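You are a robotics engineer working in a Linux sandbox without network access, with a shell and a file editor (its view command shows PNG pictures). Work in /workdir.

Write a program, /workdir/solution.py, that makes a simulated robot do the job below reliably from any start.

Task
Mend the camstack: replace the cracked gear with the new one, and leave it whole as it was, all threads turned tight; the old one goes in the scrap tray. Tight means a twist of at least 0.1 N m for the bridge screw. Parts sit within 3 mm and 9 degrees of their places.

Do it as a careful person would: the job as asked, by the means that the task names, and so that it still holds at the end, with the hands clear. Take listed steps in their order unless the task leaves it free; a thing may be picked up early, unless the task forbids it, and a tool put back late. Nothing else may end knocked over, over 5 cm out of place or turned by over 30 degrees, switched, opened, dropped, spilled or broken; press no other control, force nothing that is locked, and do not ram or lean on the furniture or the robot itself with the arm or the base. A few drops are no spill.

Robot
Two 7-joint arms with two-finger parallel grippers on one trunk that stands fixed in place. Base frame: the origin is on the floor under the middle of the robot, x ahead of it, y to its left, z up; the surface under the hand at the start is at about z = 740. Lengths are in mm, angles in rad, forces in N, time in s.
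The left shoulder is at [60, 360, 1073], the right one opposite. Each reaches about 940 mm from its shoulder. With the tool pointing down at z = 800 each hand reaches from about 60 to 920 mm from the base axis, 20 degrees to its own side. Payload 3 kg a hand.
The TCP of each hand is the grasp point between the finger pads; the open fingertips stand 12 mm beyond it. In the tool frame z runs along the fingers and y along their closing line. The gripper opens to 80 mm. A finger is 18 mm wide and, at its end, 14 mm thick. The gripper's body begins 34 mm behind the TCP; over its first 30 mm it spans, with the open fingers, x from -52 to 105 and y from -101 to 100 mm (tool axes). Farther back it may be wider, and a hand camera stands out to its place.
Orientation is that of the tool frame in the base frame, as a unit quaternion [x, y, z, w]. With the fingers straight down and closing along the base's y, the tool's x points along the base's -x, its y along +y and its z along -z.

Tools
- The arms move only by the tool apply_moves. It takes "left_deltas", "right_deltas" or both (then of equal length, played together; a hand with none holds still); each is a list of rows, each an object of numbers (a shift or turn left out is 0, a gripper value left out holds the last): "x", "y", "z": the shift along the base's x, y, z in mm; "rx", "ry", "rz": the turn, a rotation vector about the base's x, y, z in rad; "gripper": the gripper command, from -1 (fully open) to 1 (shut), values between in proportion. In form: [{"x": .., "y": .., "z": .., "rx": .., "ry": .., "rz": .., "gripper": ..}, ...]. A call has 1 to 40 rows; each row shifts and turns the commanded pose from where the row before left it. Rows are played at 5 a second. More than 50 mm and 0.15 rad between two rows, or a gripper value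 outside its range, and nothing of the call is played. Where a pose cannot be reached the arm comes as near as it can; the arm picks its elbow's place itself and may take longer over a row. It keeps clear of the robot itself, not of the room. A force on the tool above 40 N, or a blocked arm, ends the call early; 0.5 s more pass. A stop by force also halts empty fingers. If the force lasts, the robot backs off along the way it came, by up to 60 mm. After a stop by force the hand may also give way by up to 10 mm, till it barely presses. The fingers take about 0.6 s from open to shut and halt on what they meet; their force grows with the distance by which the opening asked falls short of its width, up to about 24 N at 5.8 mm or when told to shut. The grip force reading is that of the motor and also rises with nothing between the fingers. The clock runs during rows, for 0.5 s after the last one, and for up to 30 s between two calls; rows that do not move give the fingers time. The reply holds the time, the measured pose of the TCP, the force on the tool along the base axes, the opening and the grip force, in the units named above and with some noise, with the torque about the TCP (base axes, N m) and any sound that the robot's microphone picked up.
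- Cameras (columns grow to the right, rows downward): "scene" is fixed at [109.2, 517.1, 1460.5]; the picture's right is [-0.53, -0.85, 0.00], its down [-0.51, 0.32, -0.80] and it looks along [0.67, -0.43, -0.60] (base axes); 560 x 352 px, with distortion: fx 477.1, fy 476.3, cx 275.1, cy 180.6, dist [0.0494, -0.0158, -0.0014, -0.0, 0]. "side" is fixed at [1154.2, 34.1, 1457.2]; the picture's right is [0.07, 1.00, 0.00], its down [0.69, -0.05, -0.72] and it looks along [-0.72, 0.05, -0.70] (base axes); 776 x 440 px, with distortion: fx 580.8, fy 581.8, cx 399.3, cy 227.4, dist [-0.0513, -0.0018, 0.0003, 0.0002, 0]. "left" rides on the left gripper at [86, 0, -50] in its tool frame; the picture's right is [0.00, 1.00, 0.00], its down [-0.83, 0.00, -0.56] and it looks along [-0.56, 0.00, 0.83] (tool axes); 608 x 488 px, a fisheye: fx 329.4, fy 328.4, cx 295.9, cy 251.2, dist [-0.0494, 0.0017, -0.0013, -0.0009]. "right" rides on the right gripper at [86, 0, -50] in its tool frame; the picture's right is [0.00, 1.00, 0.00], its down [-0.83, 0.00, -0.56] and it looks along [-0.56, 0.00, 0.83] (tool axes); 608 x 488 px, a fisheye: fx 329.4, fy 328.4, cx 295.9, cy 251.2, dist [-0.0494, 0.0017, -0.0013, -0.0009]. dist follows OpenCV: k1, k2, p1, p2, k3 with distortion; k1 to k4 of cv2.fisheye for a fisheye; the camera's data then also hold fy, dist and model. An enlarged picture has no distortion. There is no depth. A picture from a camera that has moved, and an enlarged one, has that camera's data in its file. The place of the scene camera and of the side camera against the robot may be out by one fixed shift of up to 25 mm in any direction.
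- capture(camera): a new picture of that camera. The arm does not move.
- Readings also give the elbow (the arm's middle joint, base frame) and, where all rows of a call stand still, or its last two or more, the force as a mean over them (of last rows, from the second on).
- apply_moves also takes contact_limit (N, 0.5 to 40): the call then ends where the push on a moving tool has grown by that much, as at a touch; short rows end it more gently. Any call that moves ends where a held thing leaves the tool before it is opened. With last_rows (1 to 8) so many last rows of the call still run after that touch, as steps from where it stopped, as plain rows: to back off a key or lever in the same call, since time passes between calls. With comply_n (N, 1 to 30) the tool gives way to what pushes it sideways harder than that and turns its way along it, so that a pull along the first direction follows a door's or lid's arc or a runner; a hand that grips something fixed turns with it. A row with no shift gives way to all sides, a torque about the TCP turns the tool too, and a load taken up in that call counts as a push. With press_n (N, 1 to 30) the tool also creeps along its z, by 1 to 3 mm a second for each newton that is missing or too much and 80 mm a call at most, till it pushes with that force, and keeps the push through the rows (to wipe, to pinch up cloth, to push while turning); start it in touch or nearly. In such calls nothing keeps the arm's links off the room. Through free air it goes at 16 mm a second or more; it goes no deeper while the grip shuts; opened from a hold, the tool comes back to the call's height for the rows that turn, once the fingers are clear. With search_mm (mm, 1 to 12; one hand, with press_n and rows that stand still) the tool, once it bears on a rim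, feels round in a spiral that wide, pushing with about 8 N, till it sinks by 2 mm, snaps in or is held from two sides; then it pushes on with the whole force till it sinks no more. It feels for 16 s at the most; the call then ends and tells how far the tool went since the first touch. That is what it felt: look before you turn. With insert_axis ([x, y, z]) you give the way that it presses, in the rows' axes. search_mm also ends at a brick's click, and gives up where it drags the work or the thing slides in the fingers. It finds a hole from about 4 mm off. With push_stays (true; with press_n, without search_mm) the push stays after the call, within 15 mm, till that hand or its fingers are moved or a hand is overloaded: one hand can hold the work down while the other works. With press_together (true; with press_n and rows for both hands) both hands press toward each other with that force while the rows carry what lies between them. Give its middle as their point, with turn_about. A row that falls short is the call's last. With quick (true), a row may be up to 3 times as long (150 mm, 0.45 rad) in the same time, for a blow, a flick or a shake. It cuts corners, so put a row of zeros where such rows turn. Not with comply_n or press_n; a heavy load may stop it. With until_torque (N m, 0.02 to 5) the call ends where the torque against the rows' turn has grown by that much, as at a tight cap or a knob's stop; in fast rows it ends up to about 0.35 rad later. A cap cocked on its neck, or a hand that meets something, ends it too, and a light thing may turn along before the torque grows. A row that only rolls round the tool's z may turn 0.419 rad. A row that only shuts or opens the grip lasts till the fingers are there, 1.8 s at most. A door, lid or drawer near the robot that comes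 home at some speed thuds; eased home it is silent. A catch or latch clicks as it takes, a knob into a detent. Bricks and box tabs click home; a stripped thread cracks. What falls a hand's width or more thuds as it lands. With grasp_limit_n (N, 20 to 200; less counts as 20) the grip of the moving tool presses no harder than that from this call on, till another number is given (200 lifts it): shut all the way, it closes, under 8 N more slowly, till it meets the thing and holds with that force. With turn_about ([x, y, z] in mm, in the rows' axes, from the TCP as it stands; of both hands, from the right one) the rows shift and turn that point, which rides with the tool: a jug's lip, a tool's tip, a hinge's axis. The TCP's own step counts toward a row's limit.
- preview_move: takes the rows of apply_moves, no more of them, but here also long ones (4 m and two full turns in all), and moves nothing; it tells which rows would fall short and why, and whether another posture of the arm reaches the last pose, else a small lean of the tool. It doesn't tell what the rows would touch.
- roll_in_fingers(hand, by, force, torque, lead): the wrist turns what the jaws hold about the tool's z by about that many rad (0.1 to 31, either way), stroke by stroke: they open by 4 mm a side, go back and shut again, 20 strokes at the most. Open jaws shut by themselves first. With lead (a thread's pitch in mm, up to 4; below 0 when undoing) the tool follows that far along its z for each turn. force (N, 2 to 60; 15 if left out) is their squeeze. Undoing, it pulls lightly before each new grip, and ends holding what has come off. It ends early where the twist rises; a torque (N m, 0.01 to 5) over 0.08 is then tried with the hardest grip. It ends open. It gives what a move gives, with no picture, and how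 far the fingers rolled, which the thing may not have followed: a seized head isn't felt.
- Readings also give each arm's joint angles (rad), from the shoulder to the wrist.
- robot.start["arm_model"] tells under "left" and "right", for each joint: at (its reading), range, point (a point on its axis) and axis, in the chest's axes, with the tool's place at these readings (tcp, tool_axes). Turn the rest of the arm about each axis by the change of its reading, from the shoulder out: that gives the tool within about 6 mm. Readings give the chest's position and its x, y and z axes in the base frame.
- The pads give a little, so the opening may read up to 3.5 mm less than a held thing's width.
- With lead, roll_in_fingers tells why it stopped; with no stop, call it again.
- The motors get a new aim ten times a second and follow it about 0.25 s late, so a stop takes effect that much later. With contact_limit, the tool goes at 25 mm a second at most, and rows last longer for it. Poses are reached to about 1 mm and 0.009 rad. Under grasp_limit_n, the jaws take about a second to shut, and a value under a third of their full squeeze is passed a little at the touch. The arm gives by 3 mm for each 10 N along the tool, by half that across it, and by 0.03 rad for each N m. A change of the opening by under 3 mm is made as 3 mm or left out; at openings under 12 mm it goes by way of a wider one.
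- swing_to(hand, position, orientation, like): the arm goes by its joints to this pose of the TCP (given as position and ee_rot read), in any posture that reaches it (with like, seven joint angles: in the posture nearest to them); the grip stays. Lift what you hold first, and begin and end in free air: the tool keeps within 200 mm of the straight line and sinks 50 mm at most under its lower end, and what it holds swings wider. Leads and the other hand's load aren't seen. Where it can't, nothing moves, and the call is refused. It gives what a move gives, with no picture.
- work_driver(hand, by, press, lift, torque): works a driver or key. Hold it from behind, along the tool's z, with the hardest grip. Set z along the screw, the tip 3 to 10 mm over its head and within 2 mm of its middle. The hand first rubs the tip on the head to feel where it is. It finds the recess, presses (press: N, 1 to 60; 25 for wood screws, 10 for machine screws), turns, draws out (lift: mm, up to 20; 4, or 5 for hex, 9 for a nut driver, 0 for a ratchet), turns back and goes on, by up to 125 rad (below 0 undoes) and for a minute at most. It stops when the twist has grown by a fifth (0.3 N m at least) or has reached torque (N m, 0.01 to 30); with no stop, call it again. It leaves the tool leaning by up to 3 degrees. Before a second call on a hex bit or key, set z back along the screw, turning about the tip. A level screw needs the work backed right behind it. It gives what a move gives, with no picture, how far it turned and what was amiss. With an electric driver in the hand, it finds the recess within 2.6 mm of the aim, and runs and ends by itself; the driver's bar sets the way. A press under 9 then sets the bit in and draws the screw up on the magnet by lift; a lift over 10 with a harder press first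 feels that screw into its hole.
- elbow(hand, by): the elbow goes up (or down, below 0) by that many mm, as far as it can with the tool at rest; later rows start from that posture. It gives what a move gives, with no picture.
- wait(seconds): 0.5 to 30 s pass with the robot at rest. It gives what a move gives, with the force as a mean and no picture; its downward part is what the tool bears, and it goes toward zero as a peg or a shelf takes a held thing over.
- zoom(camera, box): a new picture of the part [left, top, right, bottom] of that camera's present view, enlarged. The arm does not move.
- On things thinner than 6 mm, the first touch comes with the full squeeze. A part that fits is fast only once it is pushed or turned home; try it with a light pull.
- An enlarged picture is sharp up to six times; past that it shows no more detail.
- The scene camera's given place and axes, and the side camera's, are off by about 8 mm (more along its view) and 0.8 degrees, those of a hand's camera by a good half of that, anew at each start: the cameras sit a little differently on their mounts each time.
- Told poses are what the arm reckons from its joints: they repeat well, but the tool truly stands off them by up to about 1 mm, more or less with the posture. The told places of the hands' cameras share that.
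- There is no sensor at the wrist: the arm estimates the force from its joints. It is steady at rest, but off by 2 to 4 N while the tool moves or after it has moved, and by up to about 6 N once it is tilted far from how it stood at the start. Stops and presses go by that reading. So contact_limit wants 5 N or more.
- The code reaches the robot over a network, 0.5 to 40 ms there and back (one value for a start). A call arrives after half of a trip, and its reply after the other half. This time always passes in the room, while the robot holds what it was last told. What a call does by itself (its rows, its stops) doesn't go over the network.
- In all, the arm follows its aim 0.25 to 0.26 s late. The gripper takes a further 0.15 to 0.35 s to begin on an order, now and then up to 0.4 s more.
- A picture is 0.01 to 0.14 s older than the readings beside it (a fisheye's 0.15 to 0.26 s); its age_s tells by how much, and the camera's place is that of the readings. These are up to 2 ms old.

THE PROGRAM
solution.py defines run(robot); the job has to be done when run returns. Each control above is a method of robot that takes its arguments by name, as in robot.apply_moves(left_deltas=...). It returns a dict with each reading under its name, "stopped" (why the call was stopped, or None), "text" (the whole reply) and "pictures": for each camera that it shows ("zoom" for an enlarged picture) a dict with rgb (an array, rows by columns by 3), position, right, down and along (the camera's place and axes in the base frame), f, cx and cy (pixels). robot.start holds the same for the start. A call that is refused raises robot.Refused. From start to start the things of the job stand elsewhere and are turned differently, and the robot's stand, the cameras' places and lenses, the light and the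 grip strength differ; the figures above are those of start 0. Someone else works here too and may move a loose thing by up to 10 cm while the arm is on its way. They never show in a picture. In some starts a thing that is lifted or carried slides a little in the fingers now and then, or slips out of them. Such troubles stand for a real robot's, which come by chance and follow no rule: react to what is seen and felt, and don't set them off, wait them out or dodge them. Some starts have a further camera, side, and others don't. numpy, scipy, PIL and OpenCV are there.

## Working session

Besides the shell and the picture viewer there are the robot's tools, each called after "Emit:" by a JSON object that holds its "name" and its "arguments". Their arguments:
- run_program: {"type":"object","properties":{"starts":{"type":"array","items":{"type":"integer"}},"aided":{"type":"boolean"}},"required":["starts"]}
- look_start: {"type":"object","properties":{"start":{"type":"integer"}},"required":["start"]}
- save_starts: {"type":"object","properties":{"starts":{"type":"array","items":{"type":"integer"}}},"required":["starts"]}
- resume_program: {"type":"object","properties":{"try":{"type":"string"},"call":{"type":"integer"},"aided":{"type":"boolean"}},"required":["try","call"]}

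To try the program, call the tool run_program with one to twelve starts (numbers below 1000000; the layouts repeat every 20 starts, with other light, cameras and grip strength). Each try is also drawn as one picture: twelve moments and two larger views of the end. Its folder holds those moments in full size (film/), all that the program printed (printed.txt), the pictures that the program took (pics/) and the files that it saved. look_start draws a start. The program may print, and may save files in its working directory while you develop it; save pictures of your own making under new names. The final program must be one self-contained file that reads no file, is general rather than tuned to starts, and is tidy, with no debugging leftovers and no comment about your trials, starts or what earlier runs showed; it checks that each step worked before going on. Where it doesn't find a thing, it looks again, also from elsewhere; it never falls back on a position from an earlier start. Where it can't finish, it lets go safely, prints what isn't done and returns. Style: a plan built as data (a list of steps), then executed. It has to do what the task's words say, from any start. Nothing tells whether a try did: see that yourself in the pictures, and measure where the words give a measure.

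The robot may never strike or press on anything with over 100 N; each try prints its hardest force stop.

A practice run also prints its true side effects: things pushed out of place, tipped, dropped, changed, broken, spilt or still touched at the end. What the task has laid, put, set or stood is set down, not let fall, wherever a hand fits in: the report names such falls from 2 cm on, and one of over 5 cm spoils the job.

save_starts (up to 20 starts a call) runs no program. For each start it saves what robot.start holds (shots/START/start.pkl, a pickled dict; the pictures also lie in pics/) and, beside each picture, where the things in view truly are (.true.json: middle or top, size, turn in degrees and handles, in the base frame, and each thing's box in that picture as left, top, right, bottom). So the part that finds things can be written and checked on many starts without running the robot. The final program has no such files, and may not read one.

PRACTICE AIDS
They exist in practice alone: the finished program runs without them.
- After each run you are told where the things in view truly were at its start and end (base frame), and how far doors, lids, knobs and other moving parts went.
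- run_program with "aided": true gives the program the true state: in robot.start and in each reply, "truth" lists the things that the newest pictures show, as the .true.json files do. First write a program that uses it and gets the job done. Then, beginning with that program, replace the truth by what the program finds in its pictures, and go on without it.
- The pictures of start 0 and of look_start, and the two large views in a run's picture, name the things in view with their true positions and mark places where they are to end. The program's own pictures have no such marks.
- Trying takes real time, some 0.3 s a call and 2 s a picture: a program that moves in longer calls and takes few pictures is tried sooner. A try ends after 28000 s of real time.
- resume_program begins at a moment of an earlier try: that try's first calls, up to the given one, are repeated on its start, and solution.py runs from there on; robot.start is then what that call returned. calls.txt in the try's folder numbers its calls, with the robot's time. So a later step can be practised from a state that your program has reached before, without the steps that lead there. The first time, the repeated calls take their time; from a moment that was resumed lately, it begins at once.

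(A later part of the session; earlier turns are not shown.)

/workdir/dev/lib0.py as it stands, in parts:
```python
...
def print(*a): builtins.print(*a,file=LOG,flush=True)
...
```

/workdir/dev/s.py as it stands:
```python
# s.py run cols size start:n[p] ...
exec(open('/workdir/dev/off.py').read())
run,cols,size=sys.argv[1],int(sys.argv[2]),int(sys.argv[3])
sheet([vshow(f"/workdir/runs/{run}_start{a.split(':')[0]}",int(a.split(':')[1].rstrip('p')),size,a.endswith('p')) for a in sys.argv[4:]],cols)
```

Emit:
{"name": "run_program", "arguments": {"starts": [0,1,2,3,4,6,9,11,12,13,15,17], "aided": true}}

```text
start 0: the program ran to its end; ended at 908 s after 408 calls; force stops 0; side effects: cs driver is still touched; cs gear old was dropped, not set down; picture: runs/031_start0/film.png
truly, at the start (base frame, mm): new gear middle [717.0, -88.0, 747.0], turned 34.0 degrees; red zigzag cam middle [680.0, 100.0, 783.0], turned -90.0 degrees; yellow scallop cam middle [680.0, 100.0, 794.0], turned -90.0 degrees; green blind hem cam middle [680.0, 100.0, 805.0], turned -90.0 degrees; blue wave cam middle [680.0, 100.0, 816.0], turned -90.0 degrees; bearing bridge middle [680.0, 100.0, 827.0], turned -90.0 degrees; bridge screw middle [680.0, 152.0, 826.0], turned -90.0 degrees; bridge screw middle [680.0, 48.0, 826.0], turned -90.0 degrees; cracked gear middle [680.0, 100.0, 771.0], turned -90.0 degrees; scrap top [545.0, -176.0, 744.0], turned -53.0 degrees; scrap tray middle [545.0, -176.0, 754.0], turned -53.0 degrees; leaflet middle [847.0, 221.0, 873.0], turned -84.0 degrees; screw block middle [670.0, 420.0, 745.0], turned 0.0 degrees; cross screwdriver middle [827.0, -139.0, 755.0], turned 104.0 degrees
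truly, at the end (base frame, mm): new gear middle [680.0, 100.0, 771.0], turned 0.0 degrees; red zigzag cam middle [553.0, 111.0, 746.0], turned 54.0 degrees; yellow scallop cam middle [598.0, 137.0, 746.0], turned -102.0 degrees; green blind hem cam middle [597.0, 208.0, 746.0], turned 87.0 degrees; blue wave cam middle [523.0, 160.0, 747.0], turned -91.0 degrees; bearing bridge middle [500.0, 114.0, 751.0], turned -111.0 degrees; bridge screw middle [691.0, 421.0, 751.0], turned 101.0 degrees; bridge screw middle [659.0, 295.0, 744.0], turned -63.0 degrees; cracked gear middle [564.0, 128.0, 758.0], turned -150.0 degrees; scrap top [545.0, -176.0, 744.0], turned -53.0 degrees; cross screwdriver middle [464.0, -413.0, 1058.0], turned 39.0 degrees; screw block middle [671.0, 420.0, 745.0], turned 0.0 degrees; scrap tray middle [545.0, -176.0, 754.0], turned -53.0 degrees

start 1: the program crashed; ended at 778 s after 320 calls; force stops 0; side effects: cs driver is still touched; picture: runs/031_start1/film.png
truly, at the start (base frame, mm): new gear middle [620.0, -99.0, 747.0], turned -171.0 degrees; red zigzag cam middle [730.0, 0.0, 783.0], turned -90.0 degrees; yellow scallop cam middle [730.0, 0.0, 794.0], turned -90.0 degrees; green blind hem cam middle [730.0, 0.0, 805.0], turned -90.0 degrees; blue wave cam middle [730.0, 0.0, 816.0], turned -90.0 degrees; bearing bridge middle [730.0, 0.0, 827.0], turned -90.0 degrees; bridge screw middle [730.0, 52.0, 826.0], turned -90.0 degrees; bridge screw middle [730.0, -52.0, 826.0], turned -90.0 degrees; cracked gear middle [730.0, 0.0, 771.0], turned -90.0 degrees; scrap top [681.0, -323.0, 744.0], turned -163.0 degrees; scrap tray middle [681.0, -323.0, 754.0], turned -163.0 degrees; screw block middle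 [720.0, 320.0, 745.0], turned 0.0 degrees; cross screwdriver middle [822.0, -177.0, 755.0], turned 83.0 degrees
truly, at the end (base frame, mm): 
  [ -5.87,  18.07,  14.  ],
       [-15.37,  11.17,  14.  ],
       [-19.  ,   0.  ,  14.  ],
       [  0.  , -10.5 ,  14.  ],
       [ 10.5 ,   0.  ,  14.  ],
       [  0.  ,  10.5 ,  14.  ],
       [-10.5 ,   0.  ,  14.  ]]), 'mat': array([[-36.37, -21.  ,   0.  ],
       [-21.  , -36.37,   0.  ],
       [  0.  , -42.  ,   0.  ],
       [ 21.  , -36.37,   0.  ],
       [ 36.37, -21.  ,   0.  ],
       [ 42.  ,   0.  ,   0.  ],
       [ 36.37,  21.  ,   0.  ],
       [ 21.  ,  36.37,   0.  ],
       [  0.  ,  42.  ,   0.  ],
       [-21.  ,  36.37,   0.  ],
       [-36.37,  21.  ,   0.  ],
       [-42.  ,   0.  ,   0.  ]])}, solids=[((-26, -26, 0), (26, 26, 14.0))], grain=0.3, period=1.5707963267948966, yaw_step=1.5707963267948966, profile=None, lying=array([[1., 0., 0., 0.],
       [0., 1., 0., 0.],
       [0., 0., 1., 0.],
       [0., 0., 0., 1.]]), mounted=Shape(name='new gear', edges=array([[-23.62,  -0.17,  14.  , ...,  -0.  ,   0.  ,   0.  ],
       [-24.44,  -0.53,  14.  , ...,  -0.  ,   0.  ,   0.  ],
       [-25.26,  -0.91,  14.  , ...,  -0.  ,   0.  ,   0.  ],
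       ...,
       [-24.2 ,   1.66,  14.  , ...,  -0.  ,  -0.  ,   0.  ],
       [-23.4 ,   1.26,  14.  , ...,  -0.  ,  -0.  ,   0.  ],
       [-23.2 ,   0.45,  14.  , ...,  -0.  ,   0.  ,   0.  ]], shape=(298, 9)), patches={'white': array([[-15.37, -11.17,  14.  ],
       [ -5.87, -18.07,  14.  ],
       [  5.87, -18.07,  14.  ],
       [ 15.37, -11.17,  14.  ],
       [ 19.  ,   0.  ,  14.  ],
       [ 15.37,  11.17,  14.  ],
       [  5.87,  18.07,  14.  ],
       [ -5.87,  18.07,  14.  ],
       [-15.37,  11.17,  14.  ],
       [-19.  ,   0.  ,  14.  ],
       [  0.  , -10.5 ,  14.  ],
       [ 10.5 ,   0.  ,  14.  ],
       [  0.  ,  10.5 ,  14.  ],
       [-10.5 ,   0.  ,  14.  ]]), 'mat': array([[-36.37, -21.  ,   0.  ],
       [-21.  , -36.37,   0.  ],
       [  0.  , -42.  ,   0.  ],
       [ 21.  , -36.37,   0.  ],
       [ 36.37, -21.  ,   0.  ],
       [ 42.  ,   0.  ,   0.  ],
       [ 36.37,  21.  ,   0.  ],
       [ 21.  ,  36.37,   0.  ],
       [  0.  ,  42.  ,   0.  ],
       [-21.  ,  36.37,   0.  ],
       [-36.37,  21.  ,   0.  ],
       [-42.  ,   0.  ,   0.  ]])}, solids=[((-26, -26, 0), (26, 26, 14.0))], grain=0.3, period=1.5707963267948966, yaw_step=1.5707963267948966, profile=None, lying=array([[1., 0., 0., 0.],
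       [0., 1., 0., 0.],
       [0., 0., 1., 0.],
       [0., 0., 0., 1.]]), mounted=None, tip=(0, 0, 0), tip_shape=None), tip=(0, 0, 0), tip_shape=None)

start 2: the program ran to its end; ended at 895 s after 392 calls; force stops 0; side effects: cs driver is still touched; cs gear old was dropped, not set down; picture: runs/031_start2/film.png
truly, at the start (base frame, mm): new gear middle [631.0, -13.0, 747.0], turned 80.0 degrees; red zigzag cam middle [730.0, 50.0, 783.0], turned -90.0 degrees; yellow scallop cam middle [730.0, 50.0, 794.0], turned -90.0 degrees; green blind hem cam middle [730.0, 50.0, 805.0], turned -90.0 degrees; blue wave cam middle [730.0, 50.0, 816.0], turned -90.0 degrees; bearing bridge middle [730.0, 50.0, 827.0], turned -90.0 degrees; bridge screw middle [730.0, 102.0, 826.0], turned -90.0 degrees; bridge screw middle [730.0, -2.0, 826.0], turned -90.0 degrees; cracked gear middle [730.0, 50.0, 771.0], turned -90.0 degrees; scrap top [627.0, -205.0, 744.0], turned 0.0 degrees; scrap tray middle [627.0, -205.0, 754.0], turned 0.0 degrees; screw block middle [720.0, 370.0, 745.0], turned 0.0 degrees; cross screwdriver middle [794.0, -227.0, 755.0], turned 120.0 degrees
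truly, at the end (base frame, mm): new gear middle [730.0, 51.0, 771.0], turned 0.0 degrees; red zigzag cam middle [546.0, -24.0, 745.0], turned 54.0 degrees; yellow scallop cam middle [629.0, 263.0, 746.0], turned -69.0 degrees; green blind hem cam middle [669.0, 138.0, 750.0], turned -73.0 degrees; blue wave cam middle [595.0, 158.0, 746.0], turned -89.0 degrees; bearing bridge middle [626.0, -48.0, 744.0], turned -77.0 degrees; bridge screw middle [741.0, 371.0, 751.0], turned 90.0 degrees; bridge screw middle [721.0, 265.0, 744.0], turned -102.0 degrees; cracked gear middle [618.0, 90.0, 747.0], turned 24.0 degrees; scrap top [627.0, -205.0, 744.0], turned 0.0 degrees; cross screwdriver middle [465.0, -412.0, 1059.0], turned 39.0 degrees; scrap tray middle [627.0, -205.0, 754.0], turned 0.0 degrees; screw block middle [722.0, 370.0, 745.0], turned 0.0 degrees

start 3: the program ran to its end; ended at 942 s after 437 calls; force stops 0; side effects: cs driver is still touched; picture: runs/031_start3/film.png
truly, at the start (base frame, mm): new gear middle [747.0, -124.0, 747.0], turned 112.0 degrees; red zigzag cam middle [680.0, 50.0, 783.0], turned -90.0 degrees; yellow scallop cam middle [680.0, 50.0, 794.0], turned -90.0 degrees; green blind hem cam middle [680.0, 50.0, 805.0], turned -90.0 degrees; blue wave cam middle [680.0, 50.0, 816.0], turned -90.0 degrees; bearing bridge middle [680.0, 50.0, 827.0], turned -90.0 degrees; bridge screw middle [680.0, 102.0, 826.0], turned -90.0 degrees; bridge screw middle [680.0, -2.0, 826.0], turned -90.0 degrees; cracked gear middle [680.0, 50.0, 771.0], turned -90.0 degrees; scrap top [554.0, -123.0, 744.0], turned 49.0 degrees; scrap tray middle [554.0, -123.0, 754.0], turned 49.0 degrees; screw block middle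 [670.0, 370.0, 745.0], turned 0.0 degrees; cross screwdriver middle [718.0, -297.0, 755.0], turned 65.0 degrees; leaflet middle [908.0, 162.0, 873.0], turned -86.0 degrees
truly, at the end (base frame, mm): new gear middle [680.0, 50.0, 771.0], turned 90.0 degrees; red zigzag cam middle [593.0, -21.0, 752.0], turned -32.0 degrees; yellow scallop cam middle [601.0, 104.0, 745.0], turned -81.0 degrees; green blind hem cam middle [577.0, 60.0, 746.0], turned -36.0 degrees; blue wave cam middle [545.0, -25.0, 745.0], turned 126.0 degrees; bearing bridge middle [610.0, 49.0, 751.0], turned -99.0 degrees; bridge screw middle [633.0, 68.0, 752.0], turned 26.0 degrees; cracked gear middle [362.0, -41.0, 747.0], turned -88.0 degrees; scrap top [554.0, -123.0, 744.0], turned 49.0 degrees; cross screwdriver middle [465.0, -413.0, 1059.0], turned 39.0 degrees; screw block middle [671.0, 370.0, 745.0], turned 0.0 degrees; scrap tray middle [554.0, -123.0, 754.0], turned 49.0 degrees

start 4: the program ran to its end; ended at 873 s after 388 calls; force stops 0; side effects: cs driver is still touched; cs gear old was dropped, not set down; picture: runs/031_start4/film.png
truly, at the start (base frame, mm): new gear middle [677.0, -72.0, 747.0], turned 149.0 degrees; red zigzag cam middle [680.0, 100.0, 783.0], turned -90.0 degrees; yellow scallop cam middle [680.0, 100.0, 794.0], turned -90.0 degrees; green blind hem cam middle [680.0, 100.0, 805.0], turned -90.0 degrees; blue wave cam middle [680.0, 100.0, 816.0], turned -90.0 degrees; bearing bridge middle [680.0, 100.0, 827.0], turned -90.0 degrees; bridge screw middle [680.0, 152.0, 826.0], turned -90.0 degrees; bridge screw middle [680.0, 48.0, 826.0], turned -90.0 degrees; cracked gear middle [680.0, 100.0, 771.0],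 turned -90.0 degrees; scrap top [545.0, -189.0, 744.0], turned -82.0 degrees; screw block middle [670.0, 420.0, 745.0], turned 0.0 degrees; scrap tray middle [545.0, -189.0, 754.0], turned -82.0 degrees; cross screwdriver middle [701.0, -226.0, 755.0], turned 114.0 degrees; leaflet middle [951.0, 161.0, 873.0], turned -86.0 degrees
truly, at the end (base frame, mm):

start 6: the program ran to its end; ended at 963 s after 443 calls; force stops 0; side effects: cs driver is still touched; cs gear old was dropped, not set down; picture: runs/031_start6/film.png
truly, at the start (base frame, mm): new gear middle [758.0, -129.0, 747.0], turned -17.0 degrees; red zigzag cam middle [680.0, 0.0, 783.0], turned -90.0 degrees; yellow scallop cam middle [680.0, 0.0, 794.0], turned -90.0 degrees; green blind hem cam middle [680.0, 0.0, 805.0], turned -90.0 degrees; blue wave cam middle [680.0, 0.0, 816.0], turned -90.0 degrees; bearing bridge middle [680.0, 0.0, 827.0], turned -90.0 degrees; bridge screw middle [680.0, 52.0, 826.0], turned -90.0 degrees; bridge screw middle [680.0, -52.0, 826.0], turned -90.0 degrees; cracked gear middle [680.0, 0.0, 771.0], turned -90.0 degrees; scrap top [616.0, -214.0, 744.0], turned 103.0 degrees; screw block middle [670.0, 320.0, 745.0], turned 0.0 degrees; scrap tray middle [616.0, -214.0, 754.0], turned 103.0 degrees; leaflet middle [930.0, 94.0, 873.0], turned -84.0 degrees; cross screwdriver middle [774.0, -298.0, 755.0], turned 90.0 degrees
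truly, at the end (base frame, mm): new gear middle [503.0, 17.0, 747.0], turned -11.0 degrees; red zigzag cam middle [499.0, 86.0, 746.0], turned 171.0 degrees; yellow scallop cam middle [595.0, 10.0, 745.0], turned 3.0 degrees; green blind hem cam middle [608.0, 53.0, 749.0], turned -95.0 degrees; blue wave cam middle [447.0, 81.0, 746.0], turned -44.0 degrees; bearing bridge middle [567.0, -17.0, 744.0], turned -65.0 degrees; bridge screw middle [691.0, 320.0, 751.0], turned 98.0 degrees; bridge screw middle [665.0, 204.0, 744.0], turned 155.0 degrees; cracked gear middle [624.0, -56.0, 757.0], turned 166.0 degrees; scrap top [616.0, -214.0, 744.0], turned 103.0 degrees; cross screwdriver middle [465.0, -412.0, 1061.0], turned 39.0 degrees; screw block middle [672.0, 320.0, 745.0], turned 0.0 degrees; scrap tray middle [616.0, -214.0, 754.0], turned 103.0 degrees
lay out the new gear: the fingers did not get hold of the new gear
lay out the new gear: the new gear is not where it was

start 9: the program ran to its end; ended at 821 s after 362 calls; force stops 0; side effects: cs driver is still touched; picture: runs/031_start9/film.png
truly, at the start (base frame, mm): new gear middle [604.0, -88.0, 747.0], turned -32.0 degrees; red zigzag cam middle [730.0, 50.0, 783.0], turned -90.0 degrees; yellow scallop cam middle [730.0, 50.0, 794.0], turned -90.0 degrees; green blind hem cam middle [730.0, 50.0, 805.0], turned -90.0 degrees; blue wave cam middle [730.0, 50.0, 816.0], turned -90.0 degrees; bearing bridge middle [730.0, 50.0, 827.0], turned -90.0 degrees; bridge screw middle [730.0, 102.0, 826.0], turned -90.0 degrees; bridge screw middle [730.0, -2.0, 826.0], turned -90.0 degrees; cracked gear middle [730.0, 50.0, 771.0], turned -90.0 degrees; scrap top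 [611.0, -230.0, 744.0], turned -58.0 degrees; scrap tray middle [611.0, -230.0, 754.0], turned -58.0 degrees; cross screwdriver middle [832.0, -245.0, 755.0], turned 79.0 degrees; screw block middle [720.0, 370.0, 745.0], turned 0.0 degrees
truly, at the end (base frame, mm): new gear middle [730.0, 50.0, 771.0], turned 0.0 degrees; red zigzag cam middle [672.0, 230.0, 757.0], turned -156.0 degrees; yellow scallop cam middle [730.0, 50.0, 784.0], turned -89.0 degrees; green blind hem cam middle [631.0, 196.0, 746.0], turned -45.0 degrees; blue wave cam middle [676.0, 220.0, 746.0], turned -117.0 degrees; bearing bridge middle [663.0, 62.0, 744.0], turned -88.0 degrees; bridge screw middle [741.0, 370.0, 751.0], turned 78.0 degrees; bridge screw middle [694.0, 344.0, 744.0], turned 96.0 degrees; cracked gear middle [591.0, -52.0, 747.0], turned -68.0 degrees; scrap top [611.0, -230.0, 744.0], turned -58.0 degrees; cross screwdriver middle [466.0, -412.0, 1062.0], turned 40.0 degrees; scrap tray middle [611.0, -230.0, 754.0], turned -58.0 degrees; screw block middle [722.0, 370.0, 745.0], turned 0.0 degrees

start 11: the program ran to its end; ended at 913 s after 410 calls; force stops 0; side effects: cs driver is still touched; cs gear old was dropped, not set down; picture: runs/031_start11/film.png
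truly, at the start (base frame, mm): new gear middle [822.0, 5.0, 747.0], turned -57.0 degrees; red zigzag cam middle [680.0, 100.0, 783.0], turned -90.0 degrees; yellow scallop cam middle [680.0, 100.0, 794.0], turned -90.0 degrees; green blind hem cam middle [680.0, 100.0, 805.0], turned -90.0 degrees; blue wave cam middle [680.0, 100.0, 816.0], turned -90.0 degrees; bearing bridge middle [680.0, 100.0, 827.0], turned -90.0 degrees; bridge screw middle [680.0, 152.0, 826.0], turned -90.0 degrees; bridge screw middle [680.0, 48.0, 826.0], turned -90.0 degrees; cracked gear middle [680.0, 100.0, 771.0], turned -90.0 degrees; scrap top [577.0, -69.0, 744.0], turned 30.0 degrees; scrap tray middle [577.0, -69.0, 754.0], turned 30.0 degrees; cross screwdriver middle [758.0, -147.0, 755.0], turned 53.0 degrees; screw block middle [670.0, 420.0, 745.0], turned 0.0 degrees
truly, at the end (base frame, mm): new gear middle [680.0, 100.0, 771.0], turned 2.0 degrees; red zigzag cam middle [681.0, 320.0, 746.0], turned -44.0 degrees; yellow scallop cam middle [601.0, 94.0, 746.0], turned -60.0 degrees; green blind hem cam middle [374.0, 101.0, 746.0], turned -45.0 degrees; blue wave cam middle [611.0, 45.0, 748.0], turned 40.0 degrees; bearing bridge middle [664.0, 377.0, 751.0], turned -30.0 degrees; bridge screw middle [694.0, 421.0, 752.0], turned 103.0 degrees; bridge screw middle [610.0, 398.0, 744.0], turned -47.0 degrees; cracked gear middle [556.0, -75.0, 751.0], turned -120.0 degrees; scrap top [577.0, -69.0, 744.0], turned 30.0 degrees; cross screwdriver middle [462.0, -414.0, 1059.0], turned 39.0 degrees; screw block middle [672.0, 421.0, 745.0], turned 0.0 degrees

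start 12: the program ran to its end; ended at 914 s after 406 calls; force stops 0; side effects: cs driver is still touched; cs gear old was dropped, not set down; picture: runs/031_start12/film.png
truly, at the start (base frame, mm): new gear middle [537.0, 26.0, 747.0], turned -105.0 degrees; red zigzag cam middle [730.0, 50.0, 783.0], turned -90.0 degrees; yellow scallop cam middle [730.0, 50.0, 794.0], turned -90.0 degrees; green blind hem cam middle [730.0, 50.0, 805.0], turned -90.0 degrees; blue wave cam middle [730.0, 50.0, 816.0], turned -90.0 degrees; bearing bridge middle [730.0, 50.0, 827.0], turned -90.0 degrees; bridge screw middle [730.0, 102.0, 826.0], turned -90.0 degrees; bridge screw middle [730.0, -2.0, 826.0], turned -90.0 degrees; cracked gear middle [730.0, 50.0, 771.0], turned -90.0 degrees; scrap top [634.0, -139.0, 744.0], turned -171.0 degrees; scrap tray middle [634.0, -139.0, 754.0], turned -171.0 degrees; cross screwdriver middle [749.0, -214.0, 755.0], turned 95.0 degrees; screw block middle [720.0, 370.0, 745.0], turned 0.0 degrees
truly, at the end (base frame, mm):

start 13: the program ran to its end; ended at 970 s after 447 calls; force stops 0; side effects: cs driver is still touched; picture: runs/031_start13/film.png
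truly, at the start (base frame, mm): new gear middle [835.0, 86.0, 747.0], turned -17.0 degrees; red zigzag cam middle [730.0, 50.0, 783.0], turned -90.0 degrees; yellow scallop cam middle [730.0, 50.0, 794.0], turned -90.0 degrees; green blind hem cam middle [730.0, 50.0, 805.0], turned -90.0 degrees; blue wave cam middle [730.0, 50.0, 816.0], turned -90.0 degrees; bearing bridge middle [730.0, 50.0, 827.0], turned -90.0 degrees; bridge screw middle [730.0, 102.0, 826.0], turned -90.0 degrees; bridge screw middle [730.0, -2.0, 826.0], turned -90.0 degrees; cracked gear middle [730.0, 50.0, 771.0], turned -90.0 degrees; scrap top [646.0, -129.0, 744.0], turned 148.0 degrees; screw block middle [720.0, 370.0, 745.0], turned 0.0 degrees; scrap tray middle [646.0, -129.0, 754.0], turned 148.0 degrees
truly, at the end (base frame, mm):

start 15: the program ran to its end; ended at 970 s after 443 calls; force stops 0; side effects: cs driver is still touched; picture: runs/031_start15/film.png
truly, at the start (base frame, mm): new gear middle [843.0, 67.0, 747.0], turned -180.0 degrees; red zigzag cam middle [730.0, 100.0, 783.0], turned -90.0 degrees; yellow scallop cam middle [730.0, 100.0, 794.0], turned -90.0 degrees; green blind hem cam middle [730.0, 100.0, 805.0], turned -90.0 degrees; blue wave cam middle [730.0, 100.0, 816.0], turned -90.0 degrees; bearing bridge middle [730.0, 100.0, 827.0], turned -90.0 degrees; bridge screw middle [730.0, 152.0, 826.0], turned -90.0 degrees; bridge screw middle [730.0, 48.0, 826.0], turned -90.0 degrees; cracked gear middle [730.0, 100.0, 771.0], turned -90.0 degrees; scrap top [598.0, 2.0, 744.0], turned 130.0 degrees; cross screwdriver middle [760.0, -105.0, 755.0], turned 90.0 degrees; scrap tray middle [598.0, 2.0, 754.0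], turned 130.0 degrees; screw block middle [720.0, 420.0, 745.0], turned 0.0 degrees
truly, at the end (base frame, mm): new gear middle [659.0, 71.0, 763.0], turned 164.0 degrees; red zigzag cam middle [615.0, 82.0, 761.0], turned -58.0 degrees; yellow scallop cam middle [672.0, 150.0, 751.0], turned -118.0 degrees; green blind hem cam middle [559.0, 107.0, 746.0], turned -79.0 degrees; blue wave cam middle [586.0, 225.0, 746.0], turned -72.0 degrees; bearing bridge middle [656.0, 38.0, 750.0], turned -50.0 degrees; bridge screw middle [742.0, 421.0, 751.0], turned 67.0 degrees; bridge screw middle [681.0, 273.0, 748.0], turned 28.0 degrees; cracked gear middle [635.0, 115.0, 747.0], turned -56.0 degrees; scrap top [594.0, 0.0, 744.0], turned 132.0 degrees; cross screwdriver middle [464.0, -415.0, 1059.0], turned 39.0 degrees; screw block middle [722.0, 420.0, 745.0], turned 0.0 degrees

start 17: the program ran to its end; ended at 859 s after 375 calls; force stops 0; side effects: cs driver is still touched; cs gear old was dropped, not set down; picture: runs/031_start17/film.png
truly, at the start (base frame, mm): new gear middle [596.0, 0.0, 747.0], turned 115.0 degrees; red zigzag cam middle [680.0, 100.0, 783.0], turned -90.0 degrees; yellow scallop cam middle [680.0, 100.0, 794.0], turned -90.0 degrees; green blind hem cam middle [680.0, 100.0, 805.0], turned -90.0 degrees; blue wave cam middle [680.0, 100.0, 816.0], turned -90.0 degrees; bearing bridge middle [680.0, 100.0, 827.0], turned -90.0 degrees; bridge screw middle [680.0, 152.0, 826.0], turned -90.0 degrees; bridge screw middle [680.0, 48.0, 826.0], turned -90.0 degrees; cracked gear middle [680.0, 100.0, 771.0], turned -90.0 degrees; scrap top [621.0, -144.0, 744.0], turned 165.0 degrees; scrap tray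 middle [621.0, -144.0, 754.0], turned 165.0 degrees; screw block middle [670.0, 420.0, 745.0], turned 0.0 degrees; cross screwdriver middle [813.0, -182.0, 755.0], turned 64.0 degrees; leaflet middle [947.0, 205.0, 873.0], turned -81.0 degrees
truly, at the end (base frame, mm): new gear middle [458.0, 65.0, 755.0], turned 75.0 degrees; red zigzag cam middle [615.0, 208.0, 746.0], turned -88.0 degrees; yellow scallop cam middle [551.0, 80.0, 748.0], turned -138.0 degrees; green blind hem cam middle [401.0, 42.0, 746.0], turned -148.0 degrees; blue wave cam middle [568.0, 260.0, 745.0], turned 14.0 degrees; bearing bridge middle [545.0, 94.0, 755.0], turned -131.0 degrees; bridge screw middle [692.0, 421.0, 751.0], turned 112.0 degrees; bridge screw middle [679.0, 350.0, 744.0], turned 108.0 degrees; cracked gear middle [498.0, 86.0, 747.0], turned -129.0 degrees; scrap top [621.0, -144.0, 744.0], turned 165.0 degrees; cross screwdriver middle [464.0, -413.0, 1059.0], turned 39.0 degrees; screw block middle [673.0, 421.0, 745.0], turned 0.0 degrees; scrap tray middle [621.0, -144.0, 754.0], turned 165.0 degrees
```

```bash
cd /workdir; grep -h '!! ' runs/031_start*/log.txt | cut -c1-200; for d in runs/031_start*; do grep DROP $d/log.txt | sed "s/^DROP/${d##*start}/"; done > /tmp/drops.txt; wc -l /tmp/drops.txt; python3 - <<'E'
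import re
n=0
for l in open('/tmp/drops.txt'):
    m=re.match(r'(\d+) ([a-z ]+) (\d+) (\d+) \[(.*?)\] (\S+) (\S+) rel \[(.*)\]',l)
    if not m: print(l.strip()); continue
    z=float(m[5].split(',')[2]); t=float(m[7])
    if t>=3 or z>=749: print(l.strip())
    else: n+=1
print(n,'flat upright')
E
```

```text
!! test the left hand did not get to its aim (it fell short)
!! test the fingers did not get hold of the cracked gear
!! test the red cam is not where it was
!! test the fingers did not get hold of the green cam
!! test the fingers did not get hold of the red cam
!! test the right screw is not where it was
!! test the fingers did not get hold of the bridge
!! test the blue cam is not where it was
!! test the new gear is not where it was
!! test the green cam is not where it was
!! test the fingers did not get hold of the blue cam
!! test the fingers did not get hold of the cracked gear
!! test the green cam is not where it was
!! FAILED lay out the new gear : the fingers did not get hold of the new gear t 44.1
!! FAILED lay out the new gear : the new gear is not where it was t 47.4
!! test the blue cam is not where it was
!! test the new gear is not where it was
!! test the fingers did not get hold of the red cam
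!! test the fingers did not get hold of the cracked gear
90 /tmp/drops.txt
0 yellow cam 59 62 [596.0, 135.0, 746.0] -101.0 180 rel [-84.  35.   6.]
0 red cam 69 72 [568.0, 114.0, 748.0] 58.0 13 rel [-112.   14.    8.]
0 green cam 74 77 [597.0, 208.0, 746.0] 87.0 180 rel [-83. 108.   6.]
0 bridge 84 87 [501.0, 116.0, 751.0] -112.0 174 rel [-179.   16.   11.]
0 cracked gear 89 92 [564.0, 128.0, 758.0] -150.0 0 rel [-116.   28.   18.]
0 right screw 94 97 [659.0, 295.0, 744.0] -63.0 77 rel [-21. 195.   4.]
1 yellow cam unseen 57
1 blue cam unseen 60
1 bridge unseen 62
1 green cam unseen 64
11 bridge 64 67 [665.0, 378.0, 751.0] -31.0 10 rel [-15. 278.  11.]
11 blue cam 85 88 [611.0, 45.0, 748.0] 40.0 9 rel [-69. -55.   8.]
11 cracked gear 90 93 [556.0, -75.0, 751.0] -120.0 0 rel [-124. -175.   11.]
12 red cam 58 61 [544.0, 106.0, 745.0] -92.0 180 rel [-186.   57.    5.]
12 blue cam 73 76 [667.0, 32.0, 750.0] -62.0 18 rel [-63. -17.  10.]
12 yellow cam 78 81 [566.0, 75.0, 762.0] 177.0 90 rel [-164.   26.   22.]
12 new gear unseen 88
12 green cam unseen 90
12 right screw unseen 92
13 cracked gear 79 80 [898.0, -114.0, 766.0] 173.0 90 rel [ 168. -164.   26.]
13 red cam 87 90 [675.0, 37.0, 753.0] -104.0 26 rel [-55. -13.  13.]
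13 yellow cam 92 95 [466.0, 158.0, 746.0] 167.0 180 rel [-264.  108.    6.]
13 bridge 98 101 [539.0, -23.0, 754.0] -112.0 171 rel [-191.  -73.   14.]
13 right screw unseen 105
15 yellow cam 70 73 [700.0, 130.0, 766.0] -167.0 0 rel [-29.  32.  26.]
15 red cam 75 78 [559.0, 190.0, 753.0] 157.0 180 rel [-170.   92.   13.]
15 green cam 85 88 [610.0, 79.0, 760.0] -83.0 60 rel [-119.  -19.   20.]
15 bridge 90 93 [656.0, 38.0, 750.0] -49.0 138 rel [-73. -60.  10.]
15 blue cam 95 98 [588.0, 223.0, 750.0] -75.0 17 rel [-141.  125.   10.]
15 new gear 100 103 [659.0, 71.0, 763.0] 164.0 135 rel [-70. -27.  23.]
15 right screw 105 108 [681.0, 273.0, 748.0] 28.0 180 rel [-48. 175.   8.]
17 blue cam 62 65 [568.0, 260.0, 745.0] 14.0 180 rel [-112.  160.    5.]
17 cracked gear unseen 67
17 red cam unseen 69
17 yellow cam unseen 71
17 bridge 73 76 [545.0, 93.0, 756.0] -135.0 175 rel [-135.   -7.   16.]
17 new gear 78 81 [458.0, 65.0, 755.0] 75.0 19 rel [-222.  -35.   15.]
17 right screw 83 86 [679.0, 350.0, 744.0] 108.0 77 rel [ -1. 250.   4.]
2 cracked gear unseen 65
2 yellow cam unseen 67
2 red cam 69 72 [585.0, -11.0, 745.0] 48.0 180 rel [-145.  -61.    5.]
2 green cam 74 77 [675.0, 127.0, 754.0] -93.0 0 rel [-55.  77.  14.]
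2 right screw 84 87 [721.0, 265.0, 744.0] -102.0 77 rel [ -9. 215.   4.]
3 green cam 71 74 [600.0, 61.0, 748.0] -75.0 9 rel [-80.  11.   8.]
3 yellow cam 76 79 [602.0, 103.0, 750.0] -83.0 170 rel [-78.  53.  10.]
3 blue cam 81 84 [545.0, -25.0, 745.0] 126.0 180 rel [-135.  -75.    5.]
3 bridge 91 94 [613.0, 49.0, 750.0] -99.0 10 rel [-67.  -1.  10.]
3 red cam 96 99 [593.0, -21.0, 752.0] -32.0 165 rel [-87. -71.  12.]
3 right screw 101 104 [633.0, 68.0, 752.0] 26.0 76 rel [-47.  18.  12.]
4 blue cam 65 68 [682.0, 357.0, 745.0] 178.0 180 rel [  2. 257.   5.]
4 red cam 70 73 [506.0, 114.0, 750.0] 147.0 169 rel [-174.   14.   10.]
4 yellow cam 75 78 [597.0, 200.0, 750.0] -123.0 169 rel [-83. 100.  10.]
4 cracked gear 80 83 [415.0, 99.0, 747.0] -86.0 180 rel [-265.   -1.    7.]
4 bridge 86 91 [680.0, 100.0, 827.0] -89.0 0 rel [ 0. -0. 87.]
4 right screw unseen 93
6 yellow cam 68 71 [596.0, 11.0, 746.0] 4.0 180 rel [-84.  11.   6.]
6 bridge 84 87 [569.0, -17.0, 744.0] -64.0 180 rel [-111.  -17.    4.]
6 green cam 91 94 [609.0, 51.0, 749.0] -94.0 13 rel [-71.  51.   9.]
6 cracked gear 96 99 [624.0, -56.0, 757.0] 166.0 25 rel [-56. -56.  17.]
6 right screw 101 104 [665.0, 204.0, 744.0] 155.0 77 rel [-15. 204.   4.]
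9 yellow cam 64 67 [730.0, 50.0, 784.0] -89.0 0 rel [ 0. -1. 44.]
9 red cam 74 77 [672.0, 230.0, 757.0] -156.0 0 rel [-58. 179.  17.]
9 right screw 80 83 [694.0, 344.0, 744.0] 96.0 77 rel [-36. 293.   4.]
27 flat upright
```

```bash
cd /workdir && grep -B6 -A6 'fell short' runs/031_start*/log.txt | cut -c1-260 | head -30; python3 dev/s.py 031 3 520 1:57p 1:64p 12:88p 2:65p 17:67p 13:105p
```

```text
runs/031_start1/log.txt-      #251 l mv (620.4 -98.1 759.4 y-95.9 l0.0) err [-0.1  0.4 -0.1] 0.2 w 63.6 F [-0.2, 0.8, -0.8] q [ 0.5  1.   0.3  1.4 -0.4  0.8 -0.8] 
runs/031_start1/log.txt-   picked w 50.8
runs/031_start1/log.txt-      #253 l mv (620.3 -97.8 874.6 y-96.1 l0.1) err [-0.1  0.1  0.5] 0.0 w 50.8 F [-0.1, 1.0, -2.1] q [ 0.4  0.8  0.3  1.4 -0.3  1.  -0.8] 
runs/031_start1/log.txt-      #254 l mv (790.3 -11.4 874.6 y-98.2 l0.0) err [-17.   -6.7  -0.2] 0.6 w 50.8 F [-0.4, -0.7, -2.4] q [ 0.4  1.3  0.3  0.6 -0.3  1.3 -1.2] SHORT left hand out of reach, approached as far as the arm can: row 5 (row 5: the arm is stre
runs/031_start1/log.txt-      #255 l mv (790.3 -11.4 874.6 y-98.2 l0.0) err [-16.8  -6.9  -0.3] 0.5 w 50.8 F [-0.6, -0.3, -2.4] q [ 0.4  1.3  0.3  0.5 -0.3  1.4 -1.2] SHORT left hand out of reach, approached as far as the arm can: row 1 (row 1: the arm is stre
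runs/031_start1/log.txt-      #256 l mv (773.5 -18.3 1060.0 y-97.7 l0.2) err [  -2.1    1.1 -136.3] 0.0 w 50.8 F [-0.5, 0.0, -2.1] q [ 0.4  1.2  0.2  0.5 -0.2  1.4 -1.2] SHORT left hand out of reach, approached as far as the arm can: row 2 (row 2: the arm is s
runs/031_start1/log.txt:!! test the left hand did not get to its aim (it fell short)
runs/031_start1/log.txt-   pick left yellow cam (520.6 239.3 754.1 y-67.0 l0.0)
runs/031_start1/log.txt-      #258 l mv (520.6 239.3 867.3 y-67.0 l0.0) err [-0.7  0.3 -0.1] 0.3 w 68.8 F [-0.3, 1.0, -0.2] q [ 0.1  0.2  0.1  2.5 -0.   0.5 -0.9] 
runs/031_start1/log.txt-      #259 l mv (520.6 239.3 844.1 y-67.0 l0.0) err [ 0.5  0.4 -0.6] 0.4 w 68.8 F [-1.1, 1.0, 0.5] q [ 0.1  0.2  0.1  2.5 -0.1  0.4 -0.9] 
runs/031_start1/log.txt-    v056 l inspect yellow cam 0.95 OK (520.4 239.8 739.9 y22.8) moved [-0.2  0.5  0. ] [ 0.   0.  -0.2] 
runs/031_start1/log.txt-      #261 l mv (520.4 239.8 799.1 y-67.2 l0.0) err [-0.3 -0.3  0.4] 0.2 w 61.6 F [0.1, 0.2, -1.2] q [ 0.1  0.3  0.1  2.5 -0.1  0.3 -0.8] 
runs/031_start1/log.txt-      #262 l mv (520.4 239.8 754.1 y-67.2 l0.0) err [ 0.3 -0.2 -0.4] 0.1 w 61.6 F [-1.2, -0.5, -0.3] q [ 0.1  0.5  0.1  2.4 -0.2  0.2 -0.8] 
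```

View /workdir/v/a.png

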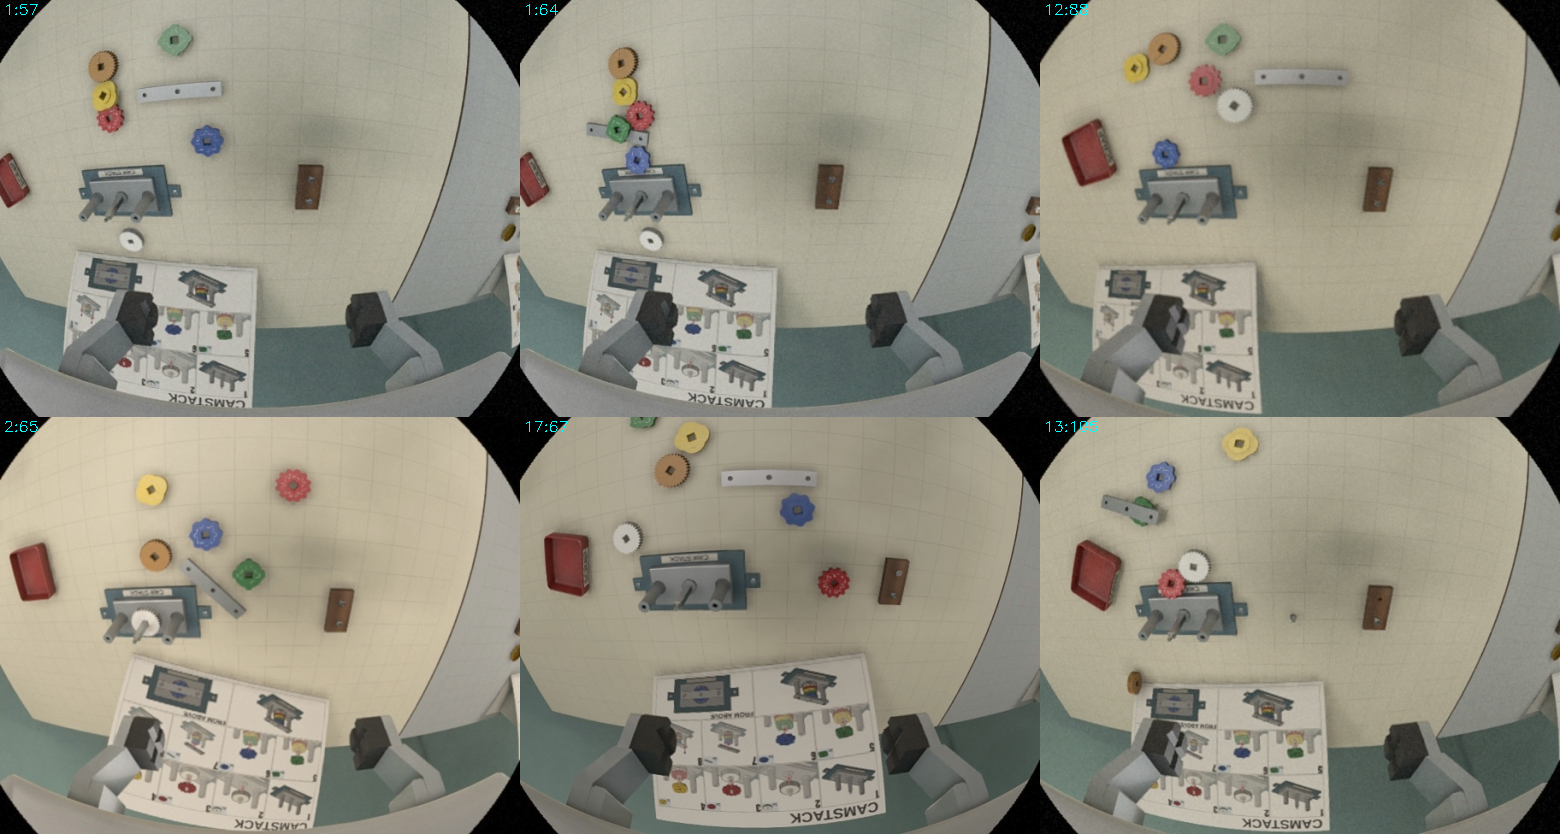

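```bash
cd /workdir && python3 dev/s.py 031 6 300 0:71p 0:86p 0:91p 11:66p 12:75p 12:80p 13:80p 13:89p 15:72p 15:87p 15:92p 15:102p 17:80p 2:76p 3:98p 6:98p 9:76p 4:82p 0:96p 15:107p 2:86p 3:103p 6:103p 9:82p
```

```text
(no output)
```

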